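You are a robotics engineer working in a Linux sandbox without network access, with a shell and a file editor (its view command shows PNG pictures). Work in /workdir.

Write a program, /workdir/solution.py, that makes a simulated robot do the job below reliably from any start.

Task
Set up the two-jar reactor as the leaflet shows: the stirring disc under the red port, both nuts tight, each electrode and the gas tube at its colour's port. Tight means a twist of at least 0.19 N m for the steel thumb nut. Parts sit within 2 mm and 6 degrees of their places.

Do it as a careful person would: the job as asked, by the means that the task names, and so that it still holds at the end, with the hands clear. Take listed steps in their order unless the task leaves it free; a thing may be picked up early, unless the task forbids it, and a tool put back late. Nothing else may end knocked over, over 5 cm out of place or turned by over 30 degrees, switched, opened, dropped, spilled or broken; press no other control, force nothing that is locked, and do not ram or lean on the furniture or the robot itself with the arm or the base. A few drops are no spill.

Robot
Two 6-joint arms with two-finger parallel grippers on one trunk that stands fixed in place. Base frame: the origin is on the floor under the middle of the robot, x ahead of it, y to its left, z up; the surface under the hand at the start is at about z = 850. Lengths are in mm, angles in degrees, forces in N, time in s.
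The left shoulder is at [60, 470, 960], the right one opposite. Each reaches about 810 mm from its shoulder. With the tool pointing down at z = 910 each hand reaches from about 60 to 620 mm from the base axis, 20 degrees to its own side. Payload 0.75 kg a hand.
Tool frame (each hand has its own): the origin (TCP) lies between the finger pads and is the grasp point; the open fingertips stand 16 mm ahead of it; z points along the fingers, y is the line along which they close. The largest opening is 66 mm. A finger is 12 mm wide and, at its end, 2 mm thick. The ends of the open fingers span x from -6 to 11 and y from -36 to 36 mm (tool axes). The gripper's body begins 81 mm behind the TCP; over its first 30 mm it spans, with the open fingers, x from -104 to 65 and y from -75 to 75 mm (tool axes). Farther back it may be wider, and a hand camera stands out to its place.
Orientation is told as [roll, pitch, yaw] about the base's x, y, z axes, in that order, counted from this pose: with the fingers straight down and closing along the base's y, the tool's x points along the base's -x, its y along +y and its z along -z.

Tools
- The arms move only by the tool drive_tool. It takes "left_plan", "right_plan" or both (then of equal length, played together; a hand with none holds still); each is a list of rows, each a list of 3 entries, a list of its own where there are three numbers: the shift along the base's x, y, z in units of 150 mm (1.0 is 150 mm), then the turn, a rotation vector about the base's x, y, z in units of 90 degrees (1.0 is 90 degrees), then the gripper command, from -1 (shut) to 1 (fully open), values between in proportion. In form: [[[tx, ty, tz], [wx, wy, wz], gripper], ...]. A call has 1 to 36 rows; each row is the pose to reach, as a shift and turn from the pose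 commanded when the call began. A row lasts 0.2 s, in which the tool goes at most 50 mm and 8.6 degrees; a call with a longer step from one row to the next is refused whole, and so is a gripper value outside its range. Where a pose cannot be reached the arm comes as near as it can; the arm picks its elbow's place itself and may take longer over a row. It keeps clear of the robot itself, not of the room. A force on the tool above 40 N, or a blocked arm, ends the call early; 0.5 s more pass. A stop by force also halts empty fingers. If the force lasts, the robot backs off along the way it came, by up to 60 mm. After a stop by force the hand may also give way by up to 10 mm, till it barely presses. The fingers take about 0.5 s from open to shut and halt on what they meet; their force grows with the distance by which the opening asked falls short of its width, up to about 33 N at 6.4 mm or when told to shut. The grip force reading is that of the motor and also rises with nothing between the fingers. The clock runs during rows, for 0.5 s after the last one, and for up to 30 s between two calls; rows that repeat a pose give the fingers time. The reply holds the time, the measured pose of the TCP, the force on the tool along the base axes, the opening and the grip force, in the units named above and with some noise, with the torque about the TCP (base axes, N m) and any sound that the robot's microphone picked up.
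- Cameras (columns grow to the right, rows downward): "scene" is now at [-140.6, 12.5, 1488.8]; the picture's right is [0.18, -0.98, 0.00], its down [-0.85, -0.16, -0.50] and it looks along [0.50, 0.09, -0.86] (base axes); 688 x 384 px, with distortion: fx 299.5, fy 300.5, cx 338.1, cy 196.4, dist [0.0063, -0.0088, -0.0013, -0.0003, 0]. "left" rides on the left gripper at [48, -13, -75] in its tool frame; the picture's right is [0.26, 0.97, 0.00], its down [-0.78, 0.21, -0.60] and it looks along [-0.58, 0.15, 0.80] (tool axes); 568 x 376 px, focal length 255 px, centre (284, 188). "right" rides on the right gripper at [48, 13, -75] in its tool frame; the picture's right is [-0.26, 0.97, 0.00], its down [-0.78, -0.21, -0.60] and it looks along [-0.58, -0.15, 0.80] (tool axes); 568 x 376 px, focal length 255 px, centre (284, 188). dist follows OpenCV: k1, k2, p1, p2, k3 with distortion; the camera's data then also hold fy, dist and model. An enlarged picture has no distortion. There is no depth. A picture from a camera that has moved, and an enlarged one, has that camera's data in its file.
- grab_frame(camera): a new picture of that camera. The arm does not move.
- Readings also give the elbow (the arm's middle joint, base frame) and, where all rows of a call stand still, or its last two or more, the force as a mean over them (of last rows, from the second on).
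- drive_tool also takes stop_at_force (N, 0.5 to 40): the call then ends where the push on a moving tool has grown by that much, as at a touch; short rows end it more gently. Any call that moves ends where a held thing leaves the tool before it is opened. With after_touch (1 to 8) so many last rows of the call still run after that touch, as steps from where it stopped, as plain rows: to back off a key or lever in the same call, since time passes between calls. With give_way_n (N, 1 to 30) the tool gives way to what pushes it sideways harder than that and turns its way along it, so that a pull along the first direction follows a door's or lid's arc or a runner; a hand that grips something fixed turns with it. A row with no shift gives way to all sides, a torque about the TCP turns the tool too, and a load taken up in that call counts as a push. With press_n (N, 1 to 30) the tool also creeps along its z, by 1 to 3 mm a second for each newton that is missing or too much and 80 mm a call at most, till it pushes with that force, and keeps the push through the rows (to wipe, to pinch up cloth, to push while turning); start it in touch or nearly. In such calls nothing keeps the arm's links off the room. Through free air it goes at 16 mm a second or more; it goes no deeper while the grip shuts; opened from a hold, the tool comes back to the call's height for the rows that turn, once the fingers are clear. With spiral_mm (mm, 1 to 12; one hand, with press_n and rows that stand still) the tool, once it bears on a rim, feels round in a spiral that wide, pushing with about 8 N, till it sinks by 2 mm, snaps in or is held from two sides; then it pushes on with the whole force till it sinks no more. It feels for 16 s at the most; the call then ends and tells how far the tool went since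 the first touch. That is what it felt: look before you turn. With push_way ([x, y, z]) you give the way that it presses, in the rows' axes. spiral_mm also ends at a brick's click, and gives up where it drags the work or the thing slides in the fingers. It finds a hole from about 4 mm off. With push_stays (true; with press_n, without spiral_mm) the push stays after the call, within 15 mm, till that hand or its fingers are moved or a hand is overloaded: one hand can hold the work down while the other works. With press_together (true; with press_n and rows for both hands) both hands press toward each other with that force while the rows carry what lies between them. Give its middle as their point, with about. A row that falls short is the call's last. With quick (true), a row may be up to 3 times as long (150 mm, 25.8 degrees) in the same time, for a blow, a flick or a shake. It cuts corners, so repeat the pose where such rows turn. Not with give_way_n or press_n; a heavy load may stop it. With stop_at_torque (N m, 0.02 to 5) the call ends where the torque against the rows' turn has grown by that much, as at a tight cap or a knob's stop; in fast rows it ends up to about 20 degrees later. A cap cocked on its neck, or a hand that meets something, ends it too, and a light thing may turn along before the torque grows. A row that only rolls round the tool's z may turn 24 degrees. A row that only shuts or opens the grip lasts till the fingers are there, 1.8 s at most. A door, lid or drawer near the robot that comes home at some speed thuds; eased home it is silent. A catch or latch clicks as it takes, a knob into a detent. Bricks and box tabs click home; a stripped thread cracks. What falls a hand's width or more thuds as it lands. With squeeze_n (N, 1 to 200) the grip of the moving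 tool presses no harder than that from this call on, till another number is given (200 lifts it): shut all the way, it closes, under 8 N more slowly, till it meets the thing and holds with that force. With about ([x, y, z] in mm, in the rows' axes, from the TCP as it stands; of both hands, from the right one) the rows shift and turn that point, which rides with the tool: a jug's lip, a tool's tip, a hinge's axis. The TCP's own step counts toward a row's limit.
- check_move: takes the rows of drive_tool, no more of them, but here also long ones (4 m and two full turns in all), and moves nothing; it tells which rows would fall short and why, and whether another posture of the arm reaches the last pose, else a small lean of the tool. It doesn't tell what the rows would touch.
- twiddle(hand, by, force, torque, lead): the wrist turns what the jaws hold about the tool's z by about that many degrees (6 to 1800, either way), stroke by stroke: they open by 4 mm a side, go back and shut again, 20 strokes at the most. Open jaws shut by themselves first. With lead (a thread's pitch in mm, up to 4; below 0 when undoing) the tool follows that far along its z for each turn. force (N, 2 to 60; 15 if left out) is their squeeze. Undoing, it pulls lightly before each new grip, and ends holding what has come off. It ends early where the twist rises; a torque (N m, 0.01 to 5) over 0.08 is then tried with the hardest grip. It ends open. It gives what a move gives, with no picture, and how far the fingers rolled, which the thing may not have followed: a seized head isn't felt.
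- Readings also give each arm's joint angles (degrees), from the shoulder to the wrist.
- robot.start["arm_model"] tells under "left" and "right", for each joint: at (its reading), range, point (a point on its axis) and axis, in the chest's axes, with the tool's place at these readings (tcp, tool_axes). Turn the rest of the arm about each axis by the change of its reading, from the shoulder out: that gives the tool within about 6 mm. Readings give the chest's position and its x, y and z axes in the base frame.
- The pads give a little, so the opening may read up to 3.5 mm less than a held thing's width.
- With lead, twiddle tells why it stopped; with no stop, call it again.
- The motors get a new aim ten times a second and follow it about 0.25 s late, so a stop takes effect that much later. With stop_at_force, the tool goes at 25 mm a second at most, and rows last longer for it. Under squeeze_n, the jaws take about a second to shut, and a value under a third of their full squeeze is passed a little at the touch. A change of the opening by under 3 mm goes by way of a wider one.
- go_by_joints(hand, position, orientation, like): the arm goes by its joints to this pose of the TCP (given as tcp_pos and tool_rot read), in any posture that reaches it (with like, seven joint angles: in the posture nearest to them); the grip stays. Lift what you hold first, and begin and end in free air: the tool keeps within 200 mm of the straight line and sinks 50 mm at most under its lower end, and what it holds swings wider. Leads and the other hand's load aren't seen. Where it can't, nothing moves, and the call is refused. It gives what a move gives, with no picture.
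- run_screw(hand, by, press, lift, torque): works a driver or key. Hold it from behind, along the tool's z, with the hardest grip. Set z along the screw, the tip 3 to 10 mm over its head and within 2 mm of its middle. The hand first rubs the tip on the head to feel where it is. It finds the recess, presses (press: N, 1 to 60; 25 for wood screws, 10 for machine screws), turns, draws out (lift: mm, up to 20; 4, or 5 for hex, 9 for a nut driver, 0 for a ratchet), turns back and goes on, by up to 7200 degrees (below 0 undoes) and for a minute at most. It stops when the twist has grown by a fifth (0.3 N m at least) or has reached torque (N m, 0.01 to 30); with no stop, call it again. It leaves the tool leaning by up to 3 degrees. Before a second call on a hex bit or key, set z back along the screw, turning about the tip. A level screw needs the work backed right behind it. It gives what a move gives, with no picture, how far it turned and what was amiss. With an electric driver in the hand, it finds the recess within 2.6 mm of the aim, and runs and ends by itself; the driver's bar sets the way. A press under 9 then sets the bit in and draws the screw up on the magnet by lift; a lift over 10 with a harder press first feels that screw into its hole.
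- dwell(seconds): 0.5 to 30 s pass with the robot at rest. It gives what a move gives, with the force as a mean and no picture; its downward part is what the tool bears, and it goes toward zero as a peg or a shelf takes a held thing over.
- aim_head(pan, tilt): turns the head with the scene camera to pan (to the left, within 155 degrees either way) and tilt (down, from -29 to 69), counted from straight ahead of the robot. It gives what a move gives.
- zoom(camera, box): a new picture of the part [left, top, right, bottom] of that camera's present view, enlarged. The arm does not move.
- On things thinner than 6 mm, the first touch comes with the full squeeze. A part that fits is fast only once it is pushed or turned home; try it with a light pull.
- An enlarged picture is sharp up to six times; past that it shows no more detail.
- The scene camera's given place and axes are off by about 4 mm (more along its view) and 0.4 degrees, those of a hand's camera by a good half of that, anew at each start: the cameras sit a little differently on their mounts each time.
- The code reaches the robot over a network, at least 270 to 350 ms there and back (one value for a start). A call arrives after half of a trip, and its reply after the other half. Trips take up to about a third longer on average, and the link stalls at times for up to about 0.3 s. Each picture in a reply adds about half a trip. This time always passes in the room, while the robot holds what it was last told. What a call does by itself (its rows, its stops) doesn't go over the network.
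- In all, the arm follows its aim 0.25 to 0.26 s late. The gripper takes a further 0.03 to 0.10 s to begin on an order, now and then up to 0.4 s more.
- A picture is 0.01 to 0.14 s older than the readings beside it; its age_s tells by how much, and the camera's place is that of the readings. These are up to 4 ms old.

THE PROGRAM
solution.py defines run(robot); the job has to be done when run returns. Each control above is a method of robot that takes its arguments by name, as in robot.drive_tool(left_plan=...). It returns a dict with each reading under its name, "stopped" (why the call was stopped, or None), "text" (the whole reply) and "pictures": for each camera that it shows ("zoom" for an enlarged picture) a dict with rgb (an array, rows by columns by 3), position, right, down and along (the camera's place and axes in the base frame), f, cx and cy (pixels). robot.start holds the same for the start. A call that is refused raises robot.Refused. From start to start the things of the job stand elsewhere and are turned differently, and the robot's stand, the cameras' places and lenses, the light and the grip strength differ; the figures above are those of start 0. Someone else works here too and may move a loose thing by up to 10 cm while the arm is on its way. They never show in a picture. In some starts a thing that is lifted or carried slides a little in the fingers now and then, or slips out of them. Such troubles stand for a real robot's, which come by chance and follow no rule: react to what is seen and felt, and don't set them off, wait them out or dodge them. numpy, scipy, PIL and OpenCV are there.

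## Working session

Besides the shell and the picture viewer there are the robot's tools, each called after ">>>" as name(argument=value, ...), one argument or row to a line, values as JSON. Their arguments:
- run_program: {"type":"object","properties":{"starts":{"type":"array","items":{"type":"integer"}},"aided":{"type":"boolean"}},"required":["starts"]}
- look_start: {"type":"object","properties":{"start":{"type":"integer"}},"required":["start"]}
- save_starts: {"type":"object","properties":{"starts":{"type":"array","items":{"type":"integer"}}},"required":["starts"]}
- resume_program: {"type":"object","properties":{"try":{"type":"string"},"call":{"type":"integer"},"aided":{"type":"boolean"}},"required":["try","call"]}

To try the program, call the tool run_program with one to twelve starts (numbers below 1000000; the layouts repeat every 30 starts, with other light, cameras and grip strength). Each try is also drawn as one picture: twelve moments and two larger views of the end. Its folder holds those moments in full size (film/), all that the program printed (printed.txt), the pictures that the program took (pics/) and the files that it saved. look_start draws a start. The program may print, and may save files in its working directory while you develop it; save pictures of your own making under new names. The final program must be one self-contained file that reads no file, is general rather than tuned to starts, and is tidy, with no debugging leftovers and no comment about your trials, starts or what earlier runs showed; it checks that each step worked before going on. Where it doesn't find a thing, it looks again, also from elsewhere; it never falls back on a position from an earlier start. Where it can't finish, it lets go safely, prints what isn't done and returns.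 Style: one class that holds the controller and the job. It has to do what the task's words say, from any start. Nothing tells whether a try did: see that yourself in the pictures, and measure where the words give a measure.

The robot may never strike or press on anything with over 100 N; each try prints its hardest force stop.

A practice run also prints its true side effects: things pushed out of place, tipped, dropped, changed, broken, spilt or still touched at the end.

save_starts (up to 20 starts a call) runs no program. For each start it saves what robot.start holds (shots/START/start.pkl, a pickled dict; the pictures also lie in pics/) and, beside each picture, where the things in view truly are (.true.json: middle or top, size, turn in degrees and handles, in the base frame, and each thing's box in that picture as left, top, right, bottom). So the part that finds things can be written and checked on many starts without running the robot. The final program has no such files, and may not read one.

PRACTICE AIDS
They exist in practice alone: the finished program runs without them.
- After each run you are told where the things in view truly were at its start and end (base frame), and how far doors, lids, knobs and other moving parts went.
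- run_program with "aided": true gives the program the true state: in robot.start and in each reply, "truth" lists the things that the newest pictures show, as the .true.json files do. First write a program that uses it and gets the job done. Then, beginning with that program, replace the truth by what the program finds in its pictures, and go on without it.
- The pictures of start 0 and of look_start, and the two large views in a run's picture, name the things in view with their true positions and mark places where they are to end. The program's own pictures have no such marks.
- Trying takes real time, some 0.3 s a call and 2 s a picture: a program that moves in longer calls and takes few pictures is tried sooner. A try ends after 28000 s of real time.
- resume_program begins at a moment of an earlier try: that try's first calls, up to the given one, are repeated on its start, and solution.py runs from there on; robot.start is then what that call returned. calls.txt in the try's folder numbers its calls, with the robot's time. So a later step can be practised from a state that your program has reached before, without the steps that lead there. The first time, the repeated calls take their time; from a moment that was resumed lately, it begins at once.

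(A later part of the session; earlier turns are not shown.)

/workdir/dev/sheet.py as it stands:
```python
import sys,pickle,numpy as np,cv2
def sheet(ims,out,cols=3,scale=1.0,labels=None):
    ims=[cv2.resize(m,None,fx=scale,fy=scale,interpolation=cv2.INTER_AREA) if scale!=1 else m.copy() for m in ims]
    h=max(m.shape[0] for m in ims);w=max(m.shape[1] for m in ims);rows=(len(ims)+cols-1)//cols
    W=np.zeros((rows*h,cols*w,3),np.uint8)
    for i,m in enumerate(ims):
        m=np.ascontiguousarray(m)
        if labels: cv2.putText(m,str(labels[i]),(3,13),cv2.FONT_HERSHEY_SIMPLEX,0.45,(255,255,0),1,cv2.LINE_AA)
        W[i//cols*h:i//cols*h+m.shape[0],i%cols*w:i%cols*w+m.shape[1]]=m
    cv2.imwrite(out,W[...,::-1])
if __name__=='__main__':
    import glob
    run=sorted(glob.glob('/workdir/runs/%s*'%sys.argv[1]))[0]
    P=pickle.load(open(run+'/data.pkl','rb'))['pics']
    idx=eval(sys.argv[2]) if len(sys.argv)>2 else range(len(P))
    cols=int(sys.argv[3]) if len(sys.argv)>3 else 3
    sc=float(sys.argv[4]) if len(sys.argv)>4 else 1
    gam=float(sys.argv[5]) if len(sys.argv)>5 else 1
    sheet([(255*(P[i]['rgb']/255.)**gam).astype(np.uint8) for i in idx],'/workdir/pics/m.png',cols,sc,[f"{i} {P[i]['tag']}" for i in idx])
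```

```bash
cd /workdir; cat dev/wrap.py; ls keep/041_start62; cut -c1-230 keep/041_start62/log.txt | sed -n 1,140p
```

```text
import sys,pickle,time,os
sys.path.insert(0,'/workdir/dev')
from job import *
import job,lay
np.set_printoptions(precision=1,suppress=True,linewidth=250,floatmode='fixed')
NAMES={'cell jar':'jar','stirring disc':'disc','sealing collar':'collar','cell lid':'lid','steel thumb nut':'nut','bushing':'bushing','working electrode':'red','reference electrode':'green','counter electrode':'yellow','gas tube':'blue','salt bridge':'bridge'}
class Proxy:
    def __init__(s,robot): s.r=robot;s.start=robot.start;s.Refused=robot.Refused;s.n=0;s.truth={};s.f=open('calls.log','w');s.t=0;s.pics=0;s.keep(robot.start)
    def keep(s,r):
        s.now=r.get('truth') or []
        if isinstance(s.now,dict): s.now=s.now.get('things',[])
        for t in s.now: s.truth[(t['name'],tuple(np.round(np.array(t['centre'])/1)))]=t
    def __getattr__(s,k):
        def call(**kw):
            s.n+=1;r=getattr(s.r,k)(**kw);s.keep(r);s.t=r.get('time_s',s.t);s.pics+=bool(r.get('pictures'))
            print(s.n,s.t,k,{a:(len(b) if 'plan' in a else b) for a,b in kw.items()},r['stopped'],'|',' / '.join(l for l in r['text'].split('\n') if not l.startswith(('left_','right_','chest','head','time_s')))[:600],file=s.f,flush=True)
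            return r
        return call
def fmt(x):
    if isinstance(x,np.ndarray):
        if x.shape==(6,): x=x*[1,1,1,57.3,57.3,57.3]
        if x.shape==(4,4): x=np.r_[x[:3,3],Rotation.from_matrix(x[:3,:3]).as_euler('xyz',degrees=True)]
        return '['+' '.join('%.1f'%v for v in x.ravel())+']'
    if isinstance(x,Record) and hasattr(x,'score'): return 'sc %.2f n %d %s'%(x.score,x.count,fmt(x.step))
    if isinstance(x,float): return '%.2f'%x
    return str(x)
def overlay(view,bodies,others=()):
    img=view.rgb.copy()
    for u in project(view,contour(view,bodies,others)[0]): cv2.circle(img,(int(u[0]*16),int(u[1]*16)),12,(255,0,255),-1,cv2.LINE_AA,4)
    return img
class Enough(Exception): pass
class Dev(Reactor):
    def __init__(s,robot,state=None):
        s.log=open('log.txt','w');os.makedirs('ov',exist_ok=True);s.views=[]
        if state is None: super().__init__(Proxy(robot))
        else:
            s.robot=Proxy(robot);d=pickle.load(open(state,'rb'));s.robot.n=d.pop('n');s.robot.start=d.pop('start');s.__dict__.update(d);s.ground=piled(bare_table(),[s.board,s.shades[1],*[body('base',[tube(105,-110,-50),tube(70,-50,60)],arm.base) for arm in s.arms]])
    def go(s,most=5):
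        s.most=most
        try: s.work()
        except Enough: print('cut off at',s.todo[0].name if s.todo else 'end')
        print('%ds %d pics cpu %d'%(s.robot.t,s.robot.pics,time.process_time()))
    def let_go(s):
        s.most-=1
        if s.most<0 or s.robot.t>2600: raise Enough()
        super().let_go()
    def checkpoint(s):
        d={k:v for k,v in s.__dict__.items() if k not in('robot','log','views','ground')};d['mapped']=(None,None);d['n']=s.robot.n;d['start']=s.robot.start
        pickle.dump(d,open('ck%d.pkl'%s.robot.n,'wb'));s.trace('checkpoint')
    def trace(s,tag,*items):
        items=list(items)
        if items and hasattr(items[0],'rgb'):
            v,b=items[:2];items=items[2:];cv2.imwrite('ov/%03d_%s.jpg'%(s.robot.n,tag),overlay(v,b)[...,::-1],[1,90])
            s.views.append(dict(n=s.robot.n,tag=tag,pose=v.pose,focal=v.focal,centre=v.centre,covers=v.covers,bodies=[(x.name,x.pose) for x in b]));pickle.dump(s.views,open('views.pkl','wb'))
        print(s.robot.n,'%.0fs'%s.robot.t,tag,*map(fmt,items),file=s.log,flush=True)
        if tag=='trouble': s.truth_now(*NAMES.values(),'jar stand')
    def look(s,arm):
        v=super().look(arm);s.trace('look',v,s.landmarks(),arm.name[0],v.found);return v
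    def true_parts(s,origin):
        out=[]
        for t in s.robot.truth.values():
            if t['name'] in NAMES:
                n=NAMES[t['name']];c=np.array(t['centre'])-origin;h=skin(SHAPES[n],8)[:,2].max()
                T=shift(c[0],c[1],t['foot_top_z'][0]-856 if not t['tilt'] else c[2]-h/2)@spin(Z,(t['yaw']+90)*DEG if n in LONG_PARTS else 0)
                if not any(b.name==n and norm(b.pose[:2,3]-T[:2,3])<6 for b in out): out.append(part(n,T))
        return out
    def step_done(s):
        if not hasattr(s,'org'): return
        s.truth_now(s.todo[0].name,'jar stand');s.checkpoint()
    def survey(s):
        super().survey()
        if not s.robot.truth: return
        s.org=np.r_[lay.stand(list(s.robot.truth.values())),856];T=s.true_parts(s.org);out=[];s.truths=list(s.robot.truth.values())
        for b in s.loose:
            t=min([x for x in T if x.name==b.name] or [b],key=lambda x:norm(middle(x)-middle(b)));e=norm(middle(t)[:2]-middle(b)[:2])
            if e>2.5 or t is b or 2<lean(b.pose): out.append('%s(%d,%d):%.0fmm,%.0fdeg'%(b.name,*b.pose[:2,3],e,lean(b.pose)))
        print('survey %ds %d pics cpu %d'%(s.robot.t,s.robot.pics,time.process_time()),'missing',[n for n in LOOKS if s.missing(n)],*out)
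        s.checkpoint()
    def truth_now(s,*names):
        if not hasattr(s,'org'): return
        s.trace('truth',[(NAMES.get(t['name'],t['name']),fmt(np.array(t['centre'])-s.org),t['tilt']) for t in s.robot.now if NAMES.get(t['name'],t['name']) in names])
def old_state(robot,f,cls=None):
    """Loads a checkpoint of an earlier version and fills in what is new."""
    s=(cls or Dev)(robot,f);s.most=5
    for k,v in dict(upset=set(),rockings=0).items(): s.__dict__.setdefault(k,v)
    for t in s.todo: t.__dict__.setdefault('rocked',False);t.__dict__.setdefault('part',None)
    return s
calls.log
calls.txt
film
film.png
log.txt
ov
pics
printed.txt
solution.py
views.pkl
5 11s board [390.8 8.0 857.4 -0.2 -0.1 0.2] 0.69
7 16s look l sc 0.75 n 1029 [-5.4 -1.3 -0.9 -0.6 0.2 0.4]
8 16s see_collar sc 0.88 n 176 [0.7 -0.0 0.0 -0.2 0.1 0.0] True [46.7 293.0 0.0 -0.2 0.1 0.0] 0.82
9 16s see_collar sc 0.87 n 110 [1.3 2.9 0.1 -0.2 0.1 0.0] True [-45.7 307.8 0.1 -0.2 0.1 0.0] 0.47
10 16s see_jar sc 0.83 n 190 [-1.7 -1.3 0.1 0.1 -0.1 0.0] True [-27.6 180.8 0.1 0.1 -0.1 0.0] 0.44
11 16s see_jar sc 0.26 n 190 [-3.9 2.9 0.0 0.0 -0.1 0.0] False [12.2 229.9 0.0 0.0 -0.1 0.0] 0.38
12 16s see_jar sc 0.34 n 126 [-0.5 1.1 0.1 -0.0 -0.0 -0.0] False [-59.5 243.1 0.1 -0.0 -0.0 -0.0] 0.33
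13 16s see_nut sc 0.83 n 57 [1.1 0.3 0.0 -0.0 -0.0 0.0] True [73.1 -97.7 0.0 -0.0 -0.0 0.0] 0.74
14 16s see_nut sc 0.89 n 94 [1.3 1.7 0.1 -0.0 -0.0 -0.0] True [95.3 105.7 0.1 -0.0 -0.0 -0.0] 0.71
15 16s see_bushing sc 0.42 n 75 [2.1 1.7 0.0 -0.0 0.0 0.0] False [62.1 -26.3 0.0 -0.0 0.0 0.0] 0.32
17 25s look l sc 0.79 n 877 [-0.3 -0.0 -0.2 -0.0 -0.0 -0.0]
18 25s see_jar sc 0.74 n 190 [-2.4 -1.5 0.0 0.0 -0.1 0.0] True [70.6 180.5 0.0 0.0 -0.1 0.0] 0.45
19 25s see_disc sc 0.76 n 59 [-0.7 -3.6 -0.6 -0.3 -0.4 0.0] True [-0.7 398.4 -3.6 -17.7 -0.4 0.0] 0.75
20 25s see_bushing sc 0.95 n 111 [0.4 -0.5 -0.1 0.0 -0.1 0.0] True [-75.6 97.5 -0.1 0.0 -0.1 0.0] 0.75
21 25s see_bushing sc 0.39 n 123 [-0.3 0.7 0.0 -0.0 -0.0 -0.0] False [-104.3 270.7 -6.0 -0.0 -0.0 -0.0] 0.32
22 25s see_bushing sc 0.95 n 111 [-5.7 -10.5 -0.1 0.1 -0.1 -0.4] True [-75.6 97.6 -0.1 0.1 -0.1 -0.4] 0.32
23 25s see_bushing sc 0.39 n 132 [1.4 -1.5 -0.0 -0.0 -0.0 -0.0] False [-8.6 382.5 -0.0 -0.0 -0.0 -0.0] 0.30
25 32s look l sc 0.87 n 243 [-0.6 1.0 0.1 0.0 0.0 -0.0]
26 32s see_bushing sc 0.20 n 105 [-0.5 0.5 -0.0 -0.0 -0.0 0.0] False [153.5 300.5 -6.0 -0.0 -0.0 0.0] 0.26
27 32s see_bushing sc 0.36 n 90 [-1.0 -5.1 0.1 -0.0 -0.0 -0.0] False [31.0 112.9 0.1 -0.0 -0.0 -0.0] 0.25
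27 32s fingers sc 0.91 n 270 [-1.8 -2.0 -0.1 0.1 -0.0 -0.0]
30 42s look r sc 0.75 n 1141 [-5.9 -3.7 1.8 -1.2 0.0 -3.4]
31 42s see_bushing sc 0.30 n 131 [0.6 -0.6 0.0 0.0 0.0 0.0] False [-5.4 -240.6 0.0 0.0 0.0 0.0] 0.52
32 42s see_bushing sc 0.35 n 130 [1.4 -0.7 0.0 0.0 -0.0 -0.0] False [-32.6 -240.7 0.0 0.0 -0.0 -0.0] 0.51
33 42s see_bushing sc 0.43 n 124 [2.3 0.4 0.0 -0.0 0.0 0.0] False [60.3 -27.6 0.0 -0.0 0.0 0.0] 0.41
34 42s see_bushing sc 0.35 n 89 [2.3 -5.7 0.1 0.0 -0.0 -0.0] False [24.3 -141.7 0.1 0.0 -0.0 -0.0] 0.31
36 48s look r sc 0.74 n 1011 [1.0 0.0 0.5 -0.1 -0.1 0.1]
37 48s see_lid sc 1.00 n 530 [0.4 0.1 0.2 -0.1 -0.1 0.5] True [-15.6 -302.9 0.2 0.1 0.1 -179.5] 0.92
38 48s see_green sc 0.80 n 105 [1.1 0.2 -0.0 0.1 -0.1 -0.0] True [96.2 -174.8 5.0 0.1 -0.1 -0.0] 0.39
39 48s see_yellow sc 0.79 n 103 [1.0 -0.0 0.0 0.1 -0.0 -0.0] True [96.0 -235.0 5.0 0.1 -0.0 -0.0] 0.31
40 48s see_bushing sc 0.41 n 124 [-0.7 1.4 -0.0 0.0 0.0 0.0] False [137.3 -138.6 -6.0 0.0 0.0 0.0] 0.33
41 48s see_bushing sc 0.32 n 81 [0.3 1.6 -0.1 -0.0 -0.0 -0.0] False [20.3 -400.4 -6.1 -0.0 -0.0 -0.0] 0.26
43 55s look r sc 0.83 n 342 [-0.3 -0.1 -0.3 0.0 0.1 0.1]
44 55s see_blue sc 0.81 n 116 [0.6 0.1 0.0 -0.0 -0.1 0.0] True [95.6 -295.0 7.0 -0.0 -0.1 0.0] 0.43
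45 55s see_bridge sc 0.79 n 195 [0.0 0.4 -0.2 -0.1 -0.1 -0.1] True [37.1 -264.7 14.8 -0.1 -0.1 -0.1] 0.49
46 55s see_bushing sc 0.29 n 130 [0.1 2.2 0.1 -0.0 -0.0 0.0] False [66.1 -29.9 0.1 -0.0 -0.0 0.0] 0.27
46 55s fingers sc 0.93 n 270 [2.5 -0.9 -3.7 -0.0 0.0 -0.0]
48 67s look r sc 0.76 n 496 [4.4 4.3 -0.0 -0.4 -0.0 0.1]
49 67s see_red sc 0.79 n 105 [-0.3 -3.0 -0.1 0.1 0.0 0.0] True [94.7 -357.9 4.9 0.1 0.0 0.0] 0.08
50 67s see_bushing sc 0.87 n 130 [2.8 13.9 0.4 -0.0 0.1 -0.0] True [136.8 -238.1 -5.6 -0.0 0.1 -0.0] 0.46
51 67s see_bushing sc 0.81 n 76 [0.9 2.3 0.1 0.0 0.0 -0.0] True [136.9 -237.7 -5.9 0.0 0.0 -0.0] 0.44
52 67s see_bushing sc 0.31 n 101 [-1.0 1.6 0.0 -0.0 -0.0 0.0] False [117.0 -388.4 -6.0 -0.0 -0.0 0.0] 0.39
53 67s see_bushing sc 0.34 n 129 [-0.9 -0.2 -0.0 0.0 0.0 -0.0] False [233.1 -282.2 -6.0 0.0 0.0 -0.0] 0.34
55 76s look r sc 0.82 n 949 [0.3 0.4 0.3 -0.0 -0.0 -0.0]
56 76s see_bushing sc 0.65 n 120 [1.1 0.3 0.0 0.0 0.0 -0.0] False [51.1 -27.7 0.0 0.0 0.0 -0.0] 0.52
57 76s see_bushing sc 0.42 n 132 [-3.4 1.8 -0.2 -0.0 -0.0 0.0] False [60.6 -28.2 -0.2 -0.0 -0.0 0.0] 0.38
60 84s look l sc 0.93 n 104 [0.2 -0.0 -0.3 -0.0 0.0 -0.0]
61 84s see_bushing sc 0.39 n 117 [1.1 0.0 -0.0 0.0 0.0 0.0] False [-98.9 484.0 -6.0 0.0 0.0 0.0] 0.33
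62 84s see_bushing sc 0.28 n 110 [-0.5 -6.3 -0.0 0.0 -0.0 0.0] False [-20.5 399.7 -6.0 0.0 -0.0 0.0] 0.31
63 84s see_bushing sc 0.21 n 103 [-3.4 -0.1 -0.0 0.0 -0.0 0.0] False [-39.4 401.9 -6.0 0.0 -0.0 0.0] 0.29
64 84s see_bushing sc 0.33 n 110 [-3.4 -2.4 -0.0 0.0 0.0 -0.0] False [14.6 399.6 -6.0 0.0 0.0 -0.0] 0.27
66 91s look l sc 1.00 n 137 [0.0 -0.1 -0.1 -0.0 -0.0 -0.0]
67 91s see_bushing sc 0.48 n 122 [-4.9 -10.0 0.2 0.1 0.0 0.0] False [-76.9 102.0 0.2 0.1 0.0 0.0] 0.43
68 91s see_bushing sc 0.35 n 120 [4.0 -0.2 0.0 -0.0 -0.0 0.0] False [-106.0 355.8 -6.0 -0.0 -0.0 0.0] 0.31
69 91s see_bushing sc 0.26 n 110 [-0.7 -0.3 -0.0 0.0 0.0 -0.0] False [153.3 299.7 -6.0 0.0 0.0 -0.0] 0.27
70 91s see_bushing sc 0.36 n 66 [-1.7 2.4 -0.1 -0.0 0.0 0.0] False [126.3 122.4 -6.1 -0.0 0.0 0.0] 0.26
73 102s look r sc 0.79 n 586 [5.0 -0.3 1.3 -0.0 -0.2 -0.1]
74 102s see_bushing sc 0.27 n 118 [0.4 0.3 -0.0 -0.0 -0.0 0.0] False [118.4 -243.7 -0.0 -0.0 -0.0 0.0] 0.30
76 105s look r sc 0.93 n 250 [0.4 -0.0 -0.3 0.0 0.1 -0.0]
77 105s see_bushing sc 0.46 n 95 [1.5 1.1 -0.0 0.0 -0.0 0.0] False [-20.7 -239.9 10.1 0.0 -0.0 0.0] 0.53
78 105s see_bushing sc 0.39 n 112 [-1.4 -1.1 -0.0 -0.0 -0.0 -0.0] False [176.6 -213.1 -6.0 -0.0 -0.0 -0.0] 0.38
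79 105s see_bushing sc 0.31 n 109 [0.9 1.1 -0.0 0.0 -0.0 0.0] False [118.9 -242.9 -0.0 0.0 -0.0 0.0] 0.36
80 105s see_bushing sc 0.24 n 110 [1.0 -0.5 -0.0 -0.0 0.0 0.0] False [119.0 -256.5 -0.0 -0.0 0.0 0.0] 0.35
81 105s see_bushing sc 0.67 n 129 [0.4 -0.2 -0.0 -0.1 0.0 -3.4] True [-94.9 -148.5 2.0 -1.5 89.9 -104.9] 0.52
81 105s pull right [-29.0 -362.1 28.0 180.0 25.0 150.0] 4.93 [-45.0 0.0 0.0]
83 117s look r sc 0.89 n 118 [1.5 0.1 2.1 0.1 -0.1 -0.0]
84 117s see_lid sc 0.99 n 419 [1.0 -0.8 -0.1 0.1 -0.0 -0.0] True [-14.7 -303.8 0.1 -0.0 0.1 -179.5] 0.92
90 132s dragged [-40.9 -2.4 0.0 0.1 -0.5 -0.1] [7.7 1.3 4.7] None
93 136s look r sc 0.82 n 116 [-0.1 0.1 -0.0 -0.0 0.0 0.0]
94 136s see_lid sc 1.00 n 476 [-0.8 3.6 -0.2 0.0 -0.0 -1.0] True [-39.4 -309.2 -0.1 -0.1 0.1 162.1] 0.92
94 136s pull right [-34.4 -248.8 27.7 180.0 25.0 180.0] 2.89 [-45.0 0.0 0.0]
96 139s look r sc 0.89 n 150 [-0.3 -0.4 0.2 0.0 -0.0 -0.0]
97 139s see_lid sc 0.99 n 503 [-0.1 -0.4 -0.0 0.0 0.1 0.0] True [-39.4 -309.6 -0.1 -0.0 0.0 162.1] 0.92
102 152s dragged [-38.6 -3.3 -0.6 0.2 -0.6 -0.2] [6.0 1.7 3.5] None
105 156s look r sc 0.90 n 159 [0.0 0.0 -0.0 0.0 -0.0 -0.0]
106 156s see_lid sc 1.00 n 508 [1.2 5.2 0.1 -0.0 0.0 3.1] True [-60.8 -307.0 -0.0 -0.0 -0.0 -179.6] 0.92
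106 156s plan nut left 40 13.13 [73.1 -97.7 0.0 -0.0 -0.0 0.0] [-64.0 -40.0 0.0 0.0 0.0 0.0] 0
109 167s look l sc 0.68 n 327 [-3.3 -1.4 0.5 0.1 0.2 -0.2]
110 167s see_nut sc 0.69 n 94 [0.1 -0.2 0.1 -0.0 -0.0 0.0] True [73.2 -98.0 0.1 -0.0 -0.1 0.0] 0.74
113 172s see_nut sc 0.10 n 93 [0.7 0.5 -0.0 -0.0 0.0 -0.0] False [73.9 -97.5 0.1 -0.0 -0.0 0.0] 0.74
115 175s look l sc 0.41 n 345 [0.1 -0.0 0.1 0.0 -0.0 -0.0]
116 175s see_nut sc 0.52 n 94 [12.5 -1.5 0.6 0.0 -0.1 0.0] True [85.6 -99.5 0.8 -0.0 -0.1 0.0] 0.74
119 179s see_nut sc 0.63 n 93 [0.2 0.3 -0.0 0.1 0.1 0.0] True [85.8 -99.2 0.8 0.1 -0.1 0.0] 0.74
131 202s grip [3.9 -2.1 10.2 -1.3 -0.6 0.5] 0.00
133 205s trouble the fingers missed the nut
135 211s slid sc 0.87 n 752 [-0.0 -0.0 0.0 -0.0 0.0 -0.0] sc 0.87 n 750 [0.0 -0.1 0.0 -0.0 0.0 -0.0]
137 221s look r sc 0.42 n 589 [0.2 0.2 0.1 -0.1 0.0 -0.0]
138 221s see_nut sc 0.86 n 92 [0.6 -0.6 0.0 0.0 -0.0 0.0] True [86.6 -100.6 0.0 0.0 -0.0 0.0] 0.87
138 221s plan bushing right -90 47.82 [-94.9 -148.5 2.0 -1.5 89.9 -104.9] [-54.8 -127.7 8.0 90.0 -75.0 -130.0] 0
141 240s look r sc 0.28 n 873 [0.6 -0.0 -0.3 -0.1 0.1 -0.1]
142 240s see_bushing sc 0.23 n 123 [-1.7 4.5 -0.0 0.0 0.0 -1.3] False [-109.5 -153.8 2.0 -1.4 89.9 6.5] 0.52
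144 246s look r sc 0.33 n 1134 [0.4 -0.2 -0.4 -0.1 0.1 -0.1]
145 246s see_bushing sc 0.31 n 123 [-1.2 -2.8 -0.0 -0.0 0.0 -0.6] False [-109.0 -161.2 2.0 -1.6 89.9 7.0] 0.52
145 246s trouble the bushing is not where it was
147 254s slid sc 0.87 n 753 [0.0 -0.0 0.0 -0.0 0.0 -0.0] sc 0.87 n 751 [0.0 -0.1 0.0 -0.0 0.0 -0.0]
149 263s look r sc 0.63 n 328 [-0.0 0.0 -0.1 0.0 0.0 -0.0]
150 263s see_bushing sc 0.47 n 123 [1.3 -0.8 0.0 0.0 -0.0 0.0] False [-84.0 -243.9 10.1 0.0 -0.0 0.0] 0.70
151 263s see_bushing sc 0.42 n 124 [2.0 -0.6 0.1 -0.0 -0.0 0.0] False [-57.3 -243.5 10.1 -0.0 -0.0 0.0] 0.66
152 263s see_bushing sc 0.39 n 129 [-0.5 -0.1 0.0 -0.0 -0.0 -0.0] False [-85.0 -353.3 10.0 -0.0 -0.0 -0.0] 0.53
153 263s see_bushing sc 0.38 n 134 [1.8 1.5 0.1 -0.0 0.0 -0.0] False [109.8 -128.5 0.1 -0.0 0.0 -0.0] 0.41
154 263s see_bushing sc 0.42 n 130 [4.3 1.7 0.1 0.0 0.0 0.2] False [-37.3 -245.4 18.1 6.1 90.0 171.2] 0.50
155 263s see_bushing sc 0.43 n 133 [-2.2 0.1 -0.1 -0.0 -0.0 0.0] False [-78.3 -374.9 17.9 178.4 90.0 -84.0] 0.50
156 263s see_bushing sc 0.45 n 123 [-1.1 2.8 -0.1 0.0 0.0 -0.1] False [-90.4 -242.3 18.0 180.0 90.0 179.8] 0.49
157 263s see_bushing sc 0.40 n 99 [1.1 -0.4 0.0 -0.0 0.0 1.3] False [99.1 -130.7 8.0 -179.7 90.0 -178.4] 0.45
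159 282s look r sc 0.29 n 844 [0.6 -0.2 0.2 -0.0 -0.0 -0.1]
160 282s see_bushing sc 0.54 n 109 [0.0 0.1 -0.0 -0.0 0.1 0.0] False [-44.4 -368.7 10.0 -0.0 0.1 0.0] 0.77
161 282s see_bushing sc 0.46 n 122 [-1.2 1.5 0.1 -0.0 0.0 -0.0] False [-50.4 -257.4 10.1 -0.0 0.0 -0.0] 0.76
162 282s see_bushing sc 0.56 n 111 [-0.8 1.3 0.1 -0.0 0.0 -0.0] False [-71.2 -367.7 10.0 -0.0 0.0 -0.0] 0.73
163 282s see_bushing sc 0.49 n 123 [0.6 1.2 0.0 -0.0 0.0 -0.0] False [-72.6 -255.8 10.1 -0.0 0.0 -0.0] 0.70
164 282s see_bushing sc 0.65 n 130 [1.7 -0.7 -0.0 0.0 0.1 0.3] False [-51.6 -253.6 18.0 179.6 89.9 179.9] 0.58
165 282s see_bushing sc 0.68 n 129 [1.4 -0.2 0.0 0.0 -0.0 0.2] False [-51.0 -369.1 18.0 0.1 90.0 0.3] 0.57
166 282s see_bushing sc 0.44 n 124 [0.7 0.2 -0.0 0.0 -0.0 -0.1] False [-74.9 -264.7 18.0 -22.2 90.0 60.2] 0.51
167 282s see_bushing sc 0.61 n 129 [-0.7 0.5 -0.0 0.0 0.1 0.4] False [-51.8 -270.4 18.0 179.7 89.9 -179.9] 0.49
170 306s look r sc 0.41 n 599 [0.1 0.1 -0.0 -0.0 0.0 -0.0]
171 306s see_bushing sc 0.43 n 112 [1.3 -3.2 0.1 0.0 0.0 -0.0] False [-35.3 -353.9 10.0 0.0 0.0 -0.0] 0.55
172 306s see_bushing sc 0.39 n 132 [1.0 1.7 -0.1 0.0 0.0 -0.0] False [-61.5 -351.3 9.9 0.0 0.0 -0.0] 0.52
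173 306s see_bushing sc 0.13 n 133 [0.8 0.6 -0.0 -0.0 0.0 0.0] False [-49.8 -332.3 9.9 -0.0 0.0 0.0] 0.34
174 306s see_bushing sc 0.11 n 94 [-5.7 -0.8 0.0 0.0 -0.0 0.0] False [86.3 -134.8 0.0 0.0 -0.0 0.0] 0.32
175 306s see_bushing sc 0.43 n 129 [-0.6 2.0 -0.1 -0.0 0.0 2.7] False [-83.6 -369.1 17.9 -179.6 90.0 -139.4] 0.56
176 306s see_bushing sc 0.45 n 114 [0.3 -0.8 -0.0 -0.0 0.0 0.8] False [-95.7 -109.0 2.0 -1.0 90.0 -100.3] 0.53
177 306s see_bushing sc 0.41 n 132 [-4.0 4.1 -0.0 0.0 -0.0 2.0] False [-57.0 -368.6 17.9 1.6 90.0 41.1] 0.52
178 306s see_bushing sc 0.55 n 56 [-1.8 -8.1 0.0 0.0 -0.0 1.2] False [38.1 -132.2 8.0 -179.0 90.0 82.2] 0.48
181 326s look r sc 0.37 n 935 [0.3 0.1 -0.9 -0.0 0.2 0.1]
182 326s see_bushing sc 0.32 n 134 [0.0 1.5 -0.0 -0.0 0.0 0.0] False [72.0 -12.5 -0.0 -0.0 0.0 0.0] 0.29
183 326s see_bushing sc 0.31 n 126 [-1.9 9.1 0.0 -0.0 -0.0 -0.4] False [82.1 69.3 8.0 -179.7 90.0 -80.1] 0.44
184 326s see_bushing sc 0.38 n 125 [-1.6 2.6 -0.1 -0.0 -0.0 -1.3] False [77.1 -21.1 7.9 19.4 90.0 -64.4] 0.39
185 326s see_bushing sc 0.50 n 68 [-1.2 0.7 -0.1 0.0 -0.0 -5.0] False [49.9 -70.8 7.9 -4.9 90.0 70.1] 0.35
186 326s see_bushing sc 0.58 n 81 [1.4 -7.6 -0.0 0.0 0.0 2.7] False [48.9 90.0 8.0 -179.5 90.0 103.2] 0.35
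188 341s look r sc 0.37 n 1243 [0.7 -0.3 0.1 -0.2 0.0 -0.1]
189 341s see_bushing sc 0.50 n 110 [-1.4 0.8 0.0 -0.0 -0.0 0.0] False [-52.6 -248.0 10.0 -0.0 -0.0 0.0] 0.85
190 341s see_bushing sc 0.56 n 108 [2.3 -2.8 0.1 -0.0 -0.0 0.0] False [-75.0 -251.8 10.1 -0.0 -0.0 0.0] 0.76
191 341s see_bushing sc 0.26 n 110 [1.0 1.3 0.0 -0.0 0.0 -0.0] False [-62.1 -265.7 10.0 -0.0 0.0 -0.0] 0.41
192 341s see_bushing sc 0.39 n 111 [-0.7 -0.0 -0.0 0.0 0.0 0.0] False [-98.7 -220.0 -6.0 0.0 0.0 0.0] 0.36
193 341s see_bushing sc 0.49 n 89 [-0.4 -0.9 -0.0 0.0 -0.0 -0.0] False [-104.4 -10.9 2.0 0.1 90.0 0.0] 0.50
194 341s see_bushing sc 0.37 n 91 [-0.7 1.5 0.0 0.0 -0.0 0.0] False [-104.7 -30.6 2.0 -0.0 90.0 0.0] 0.48
195 341s see_bushing sc 0.53 n 128 [-2.1 2.3 0.0 -0.0 0.0 -1.7] False [83.0 -30.1 8.0 -1.1 90.0 -172.8] 0.48
196 341s see_bushing sc 0.34 n 90 [-0.8 0.2 0.0 -0.0 -0.0 0.0] False [-104.8 -77.8 2.0 -0.0 90.0 0.0] 0.46
199 365s look r sc 0.44 n 376 [0.4 0.1 0.0 -0.0 -0.1 0.0]
200 365s see_bushing sc 0.43 n 122 [3.0 -3.2 0.0 0.0 0.0 -0.0] False [-40.4 -244.0 10.0 0.0 0.0 -0.0] 0.77
201 365s see_bushing sc 0.50 n 124 [1.3 -3.6 0.0 -0.0 0.0 0.0] False [-68.0 -244.6 10.1 -0.0 0.0 0.0] 0.68
```

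```bash
cd /workdir; cat src/c_vision.py
```

```text
# ---------------------------------------------------------------- fitting outlines to pictures

DIRECTIONS = compass(8)[:, :2, X].astype(np.float32)


def view_of(picture, pose):
    """A picture with its lens, its camera's pose and what hides things in it."""
    return Record(rgb=picture['rgb'], focal=picture['f'], pose=pose, covers=[], maps={},
                  centre=np.array([picture['cx'], picture['cy']]))


def told_pose(picture):
    return framed(np.c_[picture['right'], picture['down'], picture['along']], picture['position'])


def project(view, points):
    axes = view.pose[:3, :3].T
    local = axes @ points.reshape(-1, 3).T - axes @ view.pose[:3, 3:]
    pixels = view.focal * local[:2] / np.maximum(local[2], 1) + view.centre[:, None]
    return pixels.T.reshape(points.shape[:-1] + (2,))


def in_frame(view, pixels, border=3):
    return ((pixels > border) & (pixels < np.array(view.rgb.shape[1::-1]) - border)).all(-1)


def edge_field(rgb, blur):
    """Squared colour gradient as a vector of twice its angle, so that its sign doesn't count."""
    smooth = cv2.GaussianBlur(np.sqrt(rgb.astype(np.float32) + 8), (0, 0), blur)
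    gx, gy = (cv2.Scharr(smooth, cv2.CV_32F, k, 1 - k, scale=1 / 32) for k in (1, 0))
    add = np.ones((1, 3), np.float32)
    return np.dstack([cv2.transform(gx * gx - gy * gy, add), cv2.transform(2 * gx * gy, add)])


def edges(view, blur):
    """The view's edge field in units of its grain."""
    if blur not in view.maps:
        field = edge_field(view.rgb, blur)
        view.maps[blur] = field / (6 * np.median(norm(field[::3, ::3], axis=2)) + 1e-4 / blur ** 2)
    return view.maps[blur]


def softened(field):
    """An edge field in which all clear edges count alike."""
    return field / (np.hypot(field[..., :1], field[..., 1:]) + 2)


def doubled(normals):
    x, y = normals[..., 0], normals[..., 1]
    return np.stack([x * x - y * y, 2 * x * y], -1)


def sample(image, pixels, method=cv2.INTER_LINEAR):
    pixels = pixels.astype(np.float32)
    return cv2.remap(image, pixels[..., 0], pixels[..., 1], method)


def posed_outline(bodies, eye):
    points, tangents = [], []
    for b in bodies:
        p, t = outline(b.solids, point(inv(b.pose), *eye))
        points.append(carry(b.pose, p))
        tangents.append(t @ b.pose[:3, :3].T)
    return np.vstack(points), np.vstack(tangents)


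def contour(view, bodies, others=()):
    """Points and tangents of the bodies' outlines that show in the view."""
    eye = view.pose[:3, 3]
    points, tangents = posed_outline(bodies, eye)
    shown = in_frame(view, project(view, points))
    shown[shown] = ~hidden([*bodies, *others, *view.covers], eye, points[shown])
    return points[shown], tangents[shown]


def pixel_normals(view, points, tangents):
    pixels = project(view, points)
    along = unit(project(view, points + .01 * tangents) - pixels)
    return pixels, along[..., ::-1] * [-1, 1]


def edge_peaks(view, pixels, normals, reach, blur):
    """Offsets and strengths of the edges that cross the normals within reach."""
    steps = np.arange(-reach, reach + .1, .5)
    field = sample(edges(view, blur), pixels[:, None] + steps[:, None] * normals[:, None],
                   cv2.INTER_CUBIC)
    across = (field * doubled(normals)[:, None]).sum(2)
    before, at, after = across[:, :-2], across[:, 1:-1], across[:, 2:]
    peak = (at > before) & (at >= after) & (at > .75 * norm(field[:, 1:-1], axis=2))
    offset = steps[1:-1] + .25 * (before - after) / np.minimum(before - 2 * at + after, -1e-9)
    at = np.where(peak, at, 0)
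    return np.where(peak, offset, 0), at / (at + 1.5) * (1 + .15 * np.log1p(at ** .5))


def edges_within(view, reach):
    """For each of 8 directions, the clearest edge across it within reach pixels."""
    if ('within', reach) not in view.maps:
        field = softened(edges(view, 1.))
        planes = np.maximum(DIRECTIONS @ field.reshape(-1, 2).T, 0).reshape(8, *field.shape[:2])
        form = cv2.getStructuringElement(cv2.MORPH_ELLIPSE, (2 * reach + 1,) * 2)
        planes = np.array([cv2.dilate(plane ** 2, form) for plane in planes])
        planes -= .4 * planes.mean(0)
        planes[:, [0, -1]] = planes[:, :, [0, -1]] = planes.mean()
        view.maps['within', reach] = planes
    return view.maps['within', reach]


def pixel_slopes(view, points, normals, pivot):
    """How far each pixel moves along its normal when the points shift and turn about pivot."""
    local = (points - view.pose[:3, 3]) @ view.pose[:3, :3]
    ray = np.c_[normals, -(normals * local[:, :2]).sum(1) / local[:, 2]] * view.focal / local[:, 2:]
    ray = ray @ view.pose[:3, :3].T
    return np.c_[ray, np.cross(points - pivot, ray)]


def motion(step, pivot):
    return nudged(shift(*pivot), step) @ shift(*-pivot)


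def moved(bodies, T):
    return [body(b.name, b.solids, T @ b.pose) for b in bodies]


def leaders(points, apart, most):
    """The indices of the first few points that keep apart from each other."""
    rest, chosen = np.arange(len(points)), []
    while len(rest) and len(chosen) < most:
        chosen.append(rest[0])
        rest = rest[norm(points[rest] - points[rest[0]], axis=1) > apart]
    return chosen


def rough_steps(view, bodies, pivot, cov, others=()):
    """Searches the view for the bodies as far as cov allows, with ever narrower tolerance."""
    points, tangents = contour(view, bodies, others)
    if len(points) < 8:
        return np.zeros((1, 6))
    dice = np.random.default_rng(0)
    keep = dice.permutation(len(points))[:250]
    points, normals = points[keep], pixel_normals(view, points[keep], tangents[keep])[1]
    direction = (doubled(normals) @ DIRECTIONS.T).argmax(1)
    root = np.linalg.cholesky(cov)
    slopes = pixel_slopes(view, points, normals, pivot) @ root / len(points) ** .5
    sizes, ways = np.linalg.svd(slopes, full_matrices=False)[1:]
    best, scatter = np.zeros((1, 6)), np.full(6, 1.2)
    for reach in (9, 6, 4, 3, 2, 1):
        if reach > max(sizes[0], 1):
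            continue
        volume = np.maximum(2 * scatter * sizes / reach, 1).prod()
        count = int(min(60 * len(best) ** .5 * volume, 5000))
        tries = np.r_[best, np.resize(best, (count, 6)) + scatter * dice.normal(size=(count, 6))]
        steps = tries @ ways @ root.T
        turns = Rotation.from_rotvec(steps[:, 3:]).as_matrix()
        pixels = project(view, (points - pivot) @ turns.swapaxes(1, 2) + steps[:, None, :3] + pivot)
        u, v = (np.clip(pixels[..., k] + .5, 0, view.rgb.shape[1 - k] - 1).astype(int)
                for k in (0, 1))
        score = edges_within(view, reach)[direction, v, u].mean(1) - .002 * (tries ** 2).sum(1)
        tries = tries[np.argsort(-score)]
        best = np.r_[tries[leaders(tries * sizes, 3, 6)], tries[:5 * reach]]
        scatter = np.minimum(.4 * reach / sizes, .6)
    return best[leaders(best * sizes, 3, 5)] @ ways @ root.T


FINE = ((4, 1.), (2.5, 1.), (1.5, .7))
COARSE = ((5, 1.2),) + FINE


def fit(views, bodies, pivot, cov, others=(), step=np.zeros(6), rounds=FINE):
    """The rigid step about pivot that lays the bodies' outlines on the views' edges.

    cov tells how far off the bodies may be. The result holds the step, its covariance, the share
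    of the outline that lies on an edge, and the number of outline points in view.
    """
    prior = inv(cov)
    for reach, blur in rounds:
        T = motion(step, pivot)
        found = []
        for view in views:
            points, tangents = contour(view, moved(bodies, T), others)
            if len(points):
                pixels, normals = pixel_normals(view, points, tangents)
                found.append((view, carry(inv(T), points), pixels, normals,
                              *edge_peaks(view, pixels, normals, reach + 1, blur)))
        for width in reach * np.array([.7, .5, .35]):
            T = motion(step, pivot)
            weight, pull, hits, count = prior.copy(), -prior @ step, 0., 0
            for view, points, pixels, normals, offsets, strengths in found:
                points = carry(T, points)
                misses = offsets - ((project(view, points) - pixels) * normals).sum(1)[:, None]
                trust = strengths / (1 + (misses / width) ** 2) ** 2
                pick = np.arange(len(points)), trust.argmax(1)
                slopes = pixel_slopes(view, points, normals, pivot + step[:3])
                weighted = slopes.T * trust[pick] / (4 * width) ** 2
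                weight += weighted @ slopes
                pull += weighted @ misses[pick]
                near = abs(misses[pick]) < max(1, view.focal / 700)
                hits += np.minimum(strengths[pick], 1) @ near
                count += len(points)
            step = step + np.linalg.solve(weight, pull)
    return Record(step=step, cov=inv(weight), score=hits / max(count, 1), count=count)


def search(views, bodies, pivot, cov, others=()):
    """Like fit, for bodies that may be many pixels off in the first view."""
    options = []
    for step in rough_steps(views[0], bodies, pivot, cov, others):
        options.append(fit(views, bodies, pivot, cov, others, step, COARSE))
        if options[-1].score > .68:
            break
    return max(options, key=lambda found: found.score - .004 * found.step @ inv(cov) @ found.step)


def votes(view, bodies, spots, tile, shades=(), most=60):
    """The share of the bodies' outline that lies on edges when they are shifted to each spot."""
    if 'soft' not in view.maps:
        view.maps['soft'] = softened(edges(view, 1.))
    shares = np.zeros(len(spots))
    tiles = spots[:, :2] // tile @ [1, 1000]
    for here in (tiles == k for k in np.unique(tiles)):
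        centre = spots[here].mean(0)
        eye = view.pose[:3, 3] - centre
        points, tangents = posed_outline(bodies, eye)
        shown = np.flatnonzero(~hidden([*bodies, *shades], eye, points))
        shown = shown[np.linspace(0, len(shown) - 1, min(most, len(shown))).astype(int)]
        normals = doubled(pixel_normals(view, points[shown] + centre, tangents[shown])[1])
        field = sample(view.maps['soft'], project(view, points[shown] + spots[here, None]))
        shares[here] = np.einsum('ijk,jk->i', field, normals) / len(shown)
    return shares


def board_place(view, bodies, shades):
    """The pose of the work frame in the base frame, by a view of the scene camera."""
    spots = np.stack(np.meshgrid(np.arange(150, 620, 5.), np.arange(-300, 400, 5.), MAT_HEIGHT),
                     -1).reshape(-1, 3)
    origin = spots[votes(view, bodies, spots, 120, shades, 500).argmax()]
    T = shift(*origin)
    found = fit([view], moved(bodies, T), origin, spread((5, 5, 3), .4), moved(shades, T))
    return motion(found.step, origin) @ T, found.score


# ---------------------------------------------------------------- finding the loose parts

def past_mat(spots):
    """How far spots lie outside the mat, and the way out across its nearest edge."""
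    over = spots @ MAT.normals[[0, 1, 3, 4]].T - MAT.bounds[[0, 1, 3, 4]]
    return over.max(-1), MAT.normals[[0, 1, 3, 4]][over.argmax(-1)]


def free_ground(terrain, step, room):
    """Spots on the mat and on the table around it with that much room about them."""
    spots = grid((-110, 300), (-520, 600), step)
    spots[:, Z] = np.where(past_mat(spots)[0] < 0, 0, TABLE)
    return spots[clearance(terrain, spots * [1, 1, 0] + 2 * UP) >= min(room, MARGINS[-1])]


def in_sight(view, points, things):
    """Which points the view shows from near enough and steeply enough."""
    eye = view.pose[:3, 3]
    distance = norm(eye - points, axis=1)
    shown = (in_frame(view, project(view, points), 8) & (distance < 420)
             & (eye[Z] - points[:, Z] > .55 * distance))
    shown[shown] = ~hidden([*things, *view.covers], eye, points[shown])
    return shown


def near_colour(view, points, colour, reach):
    """Which points show within reach of a patch of that colour."""
    hsv = cv2.cvtColor(view.rgb, cv2.COLOR_RGB2HSV)
    mask = sum(cv2.inRange(hsv, low, high) for low, high in COLOURS[colour])
    mask = cv2.morphologyEx(mask, cv2.MORPH_OPEN, np.ones((2, 2), np.uint8))
    apart = cv2.distanceTransform((mask == 0).astype(np.uint8), cv2.DIST_L2, 3)
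    u, v = np.clip(project(view, points).round().astype(int), 0, np.array(mask.shape[::-1]) - 1).T
    return apart[v, u] < reach * view.focal / norm(points - view.pose[:3, 3], axis=1) + 1


def resting_poses(name, fallen):
    """The ways in which a part may stand or lie with its mark over the origin."""
    look = LOOKS[name]
    headings = compass(18 if name in ('jar', *SMALL_PARTS) else 90)
    if fallen:
        return headings @ shift(z=look.lying) @ spin(Y, np.pi / 2) @ shift(*-look.mark)
    return headings @ shift(*-look.mark[:2]) if name == 'lid' else np.eye(4)[None]


def hints(view, name, spots, poses, things):
    """The places and poses at which the view may show a part, the likeliest first."""
    look = LOOKS[name]
    marks = spots + point(poses[0], *look.mark)
    likely = in_sight(view, marks, [])
    if look.colour:
        likely[likely] = near_colour(view, marks[likely], look.colour, look.reach)
    spots, marks = spots[likely], marks[likely]
    shares = np.array([votes(view, [part(name, pose)], spots, 80) for pose in poses])
    best = shares.max(0)
    order = np.argsort(-best)[:(best > look.hint).sum()]
    order = order[in_sight(view, marks[order], things)]
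    found = []
    for k in order[leaders(spots[order], .7 * GRIPS[name].width, 4)]:
        found.append(part(name, shift(*spots[k]) @ poses[shares[:, k].argmax()]))
        found[-1].share = best[k]
    return found


def leanings(thing):
    """The poses that a thing may have at its place: lying any way round, or leaning off the mat."""
    if thing.name in SMALL_PARTS and lean(thing.pose) > 45:
        centre = shift(*middle(thing))
        return centre @ compass(16) @ inv(centre) @ thing.pose
    foot = skin(thing.solids[:1], 8)[:, X].max()
    spot = thing.pose[:3, 3]
    over, outward = past_mat(spot)
    if thing.name not in ('jar', 'collar', 'disc') or not -8 < over < foot + 3:
        return [thing.pose]
    over = np.clip(over, 0, foot)
    slope = -TABLE / (foot + over)
    tipped = np.r_[0, 0, -slope * over, slope * np.cross(UP, outward)]
    flat = shift(*spot[:2])
    return flat, shift(z=TABLE) @ flat, nudged(flat, tipped)


def matched(view, thing, others, doubt):
    """The best fit of a resting thing to a close view, no farther off than about doubt."""
    options = []
    for guess in (part(thing.name, pose) for pose in leanings(thing)):
        centre = middle(guess)
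        tipped = 2 < lean(guess.pose) < 45
        cov = spread((doubt, doubt, 1.2 if tipped else .6), (5, 5, 2) if tipped else (.6, .6, 6))
        found = search([view], [guess], centre, cov, others)
        found.pose = motion(found.step, centre) @ guess.pose
        options.append(found)
    return max(options, key=lambda found: found.score)


def dark_share(view, thing, others):
    """How much of a thing's face shows dark and colourless in the view."""
    points = carry(thing.pose, skin(thing.solids, 1.2))
    pixels, eye = project(view, points), view.pose[:3, 3]
    shown = in_frame(view, pixels) & ~hidden([thing, *others, *view.covers], eye, points)
    colours = sample(view.rgb, pixels[None])[0]
    dark = (colours.max(1) < 130) & (np.ptp(colours, axis=1) < 35)
    return (dark & shown).sum() / max(shown.sum(), 1)


def confirms(name, found):
    """Whether a fit shows that a part is where it is expected."""
    return found.count > 25 and found.score > LOOKS[name].expected


def convincing(view, name, found, others):
    """Whether a fit shows a part where none was known."""
    look, thing = LOOKS[name], part(name, found.pose)
    mark = carry(found.pose, look.mark[None])
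    if found.count <= 25 or found.score <= look.match:
        return False
    if look.colour and not near_colour(view, mark, look.colour, look.reach)[0]:
        return False
    if look.colour == 'black' and found.score + dark_share(view, thing, others) < 1.4:
        return False
    return all(matched(view, part(other, found.pose), others, 3).score < found.score
               for other in LOOK_ALIKES.get(name, ()))
```

```bash
cd /workdir/dev; cat ov.py; python3 ov.py 041_start62 081,056,109,110,113,115,116,119,137 3 1; sed -n 106,133p ../keep/041_start62/calls.log | cut -c1-260
```

```text
import sys,glob,os,cv2
from sheet import sheet
run=sorted(glob.glob('/workdir/runs/%s*'%sys.argv[1]),key=len)[0];fs=[]
if os.path.exists('/workdir/pics/m.png'): os.remove('/workdir/pics/m.png')
for a in sys.argv[2].split(','): fs+=sorted(glob.glob(run+'/'+a[1:]+'*.png' if a[0]=='/' else run+'/ov/*'+a+'*'))
sheet([cv2.imread(f)[...,::-1] for f in fs],'/workdir/pics/m.png',int(sys.argv[3]) if len(sys.argv)>3 else 3,float(sys.argv[4]) if len(sys.argv)>4 else 1,[os.path.basename(f)[:-4] for f in fs])
106 155.5 zoom {'camera': 'right', 'box': [70.6763241419331, 0.0, 496.63990382396565, 281.97589077543]} None | 1.33 times; it has an f, cx and cy of its own
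107 160.9 drive_tool {'right_plan': 10} None | right joints allow a turn about the tool's z of: [170.0, -170.0]
108 166.9 drive_tool {'left_plan': 25} None | left joints allow a turn about the tool's z of: [140.0, -210.0]
109 166.9 grab_frame {'camera': 'left'} None | taken
110 166.9 zoom {'camera': 'left', 'box': [233.60890131493278, 109.99506670989983, 328.2755679815994, 172.6617333765665]} None | 6.00 times; it has an f, cx and cy of its own
111 169.9 drive_tool {'left_plan': 2} None | left joints allow a turn about the tool's z of: [140.0, -210.0]
112 171.5 drive_tool {'left_plan': 3} None | left joints allow a turn about the tool's z of: [140.0, -200.0]
113 171.5 zoom {'camera': 'left', 'box': [224.5719106316694, 59.58267745473165, 338.5987418573975, 135.06522770274887]} None | 4.98 times; it has an f, cx and cy of its own
114 174.6 drive_tool {'left_plan': 7} None | left joints allow a turn about the tool's z of: [140.0, -210.0]
115 174.6 grab_frame {'camera': 'left'} None | taken
116 174.6 zoom {'camera': 'left', 'box': [207.95495667516758, 82.02647258320108, 302.6216233418342, 144.69313924986776]} None | 6.00 times; it has an f, cx and cy of its own
117 177.4 drive_tool {'left_plan': 2} None | left joints allow a turn about the tool's z of: [140.0, -210.0]
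118 179.4 drive_tool {'left_plan': 5} None | left joints allow a turn about the tool's z of: [140.0, -200.0]
119 179.4 zoom {'camera': 'left', 'box': [234.52528504548584, 57.82277381233298, 349.7422066664383, 134.09313037831555]} None | 4.93 times; it has an f, cx and cy of its own
120 182.1 drive_tool {'left_plan': 5} None | left joints allow a turn about the tool's z of: [140.0, -200.0]
121 184.3 drive_tool {'left_plan': 7} None | left joints allow a turn about the tool's z of: [140.0, -200.0]
122 186.2 drive_tool {'left_plan': 5} None | left joints allow a turn about the tool's z of: [140.0, -200.0]
123 188.1 drive_tool {'left_plan': 5} None | left joints allow a turn about the tool's z of: [140.0, -200.0]
124 189.9 drive_tool {'left_plan': 5} None | left joints allow a turn about the tool's z of: [140.0, -200.0]
125 191.8 drive_tool {'left_plan': 5} None | left joints allow a turn about the tool's z of: [140.0, -200.0]
126 193.6 drive_tool {'left_plan': 5} None | left joints allow a turn about the tool's z of: [140.0, -200.0]
127 195.5 drive_tool {'left_plan': 5} None | left joints allow a turn about the tool's z of: [140.0, -200.0]
128 197.3 drive_tool {'left_plan': 5} None | left joints allow a turn about the tool's z of: [140.0, -200.0]
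129 199.2 drive_tool {'left_plan': 5} None | left joints allow a turn about the tool's z of: [140.0, -200.0]
130 200.9 drive_tool {'left_plan': 5} stopped in row 5 (left hand): the force on the tool passed its limit at 40 N (the readings are from after the stop); the commanded pose is now the measured one | left joints allow a turn about the tool's z of: [140.0, -200
131 202.4 drive_tool {'left_plan': 2} None | left joints allow a turn about the tool's z of: [140.0, -200.0] / stops so far: 1, the hardest at 40 N
132 203.8 drive_tool {'left_plan': 2} None | left joints allow a turn about the tool's z of: [140.0, -200.0] / stops so far: 1, the hardest at 40 N
133 204.9 drive_tool {'left_plan': 1} None | left joints allow a turn about the tool's z of: [140.0, -200.0] / stops so far: 1, the hardest at 40 N
```

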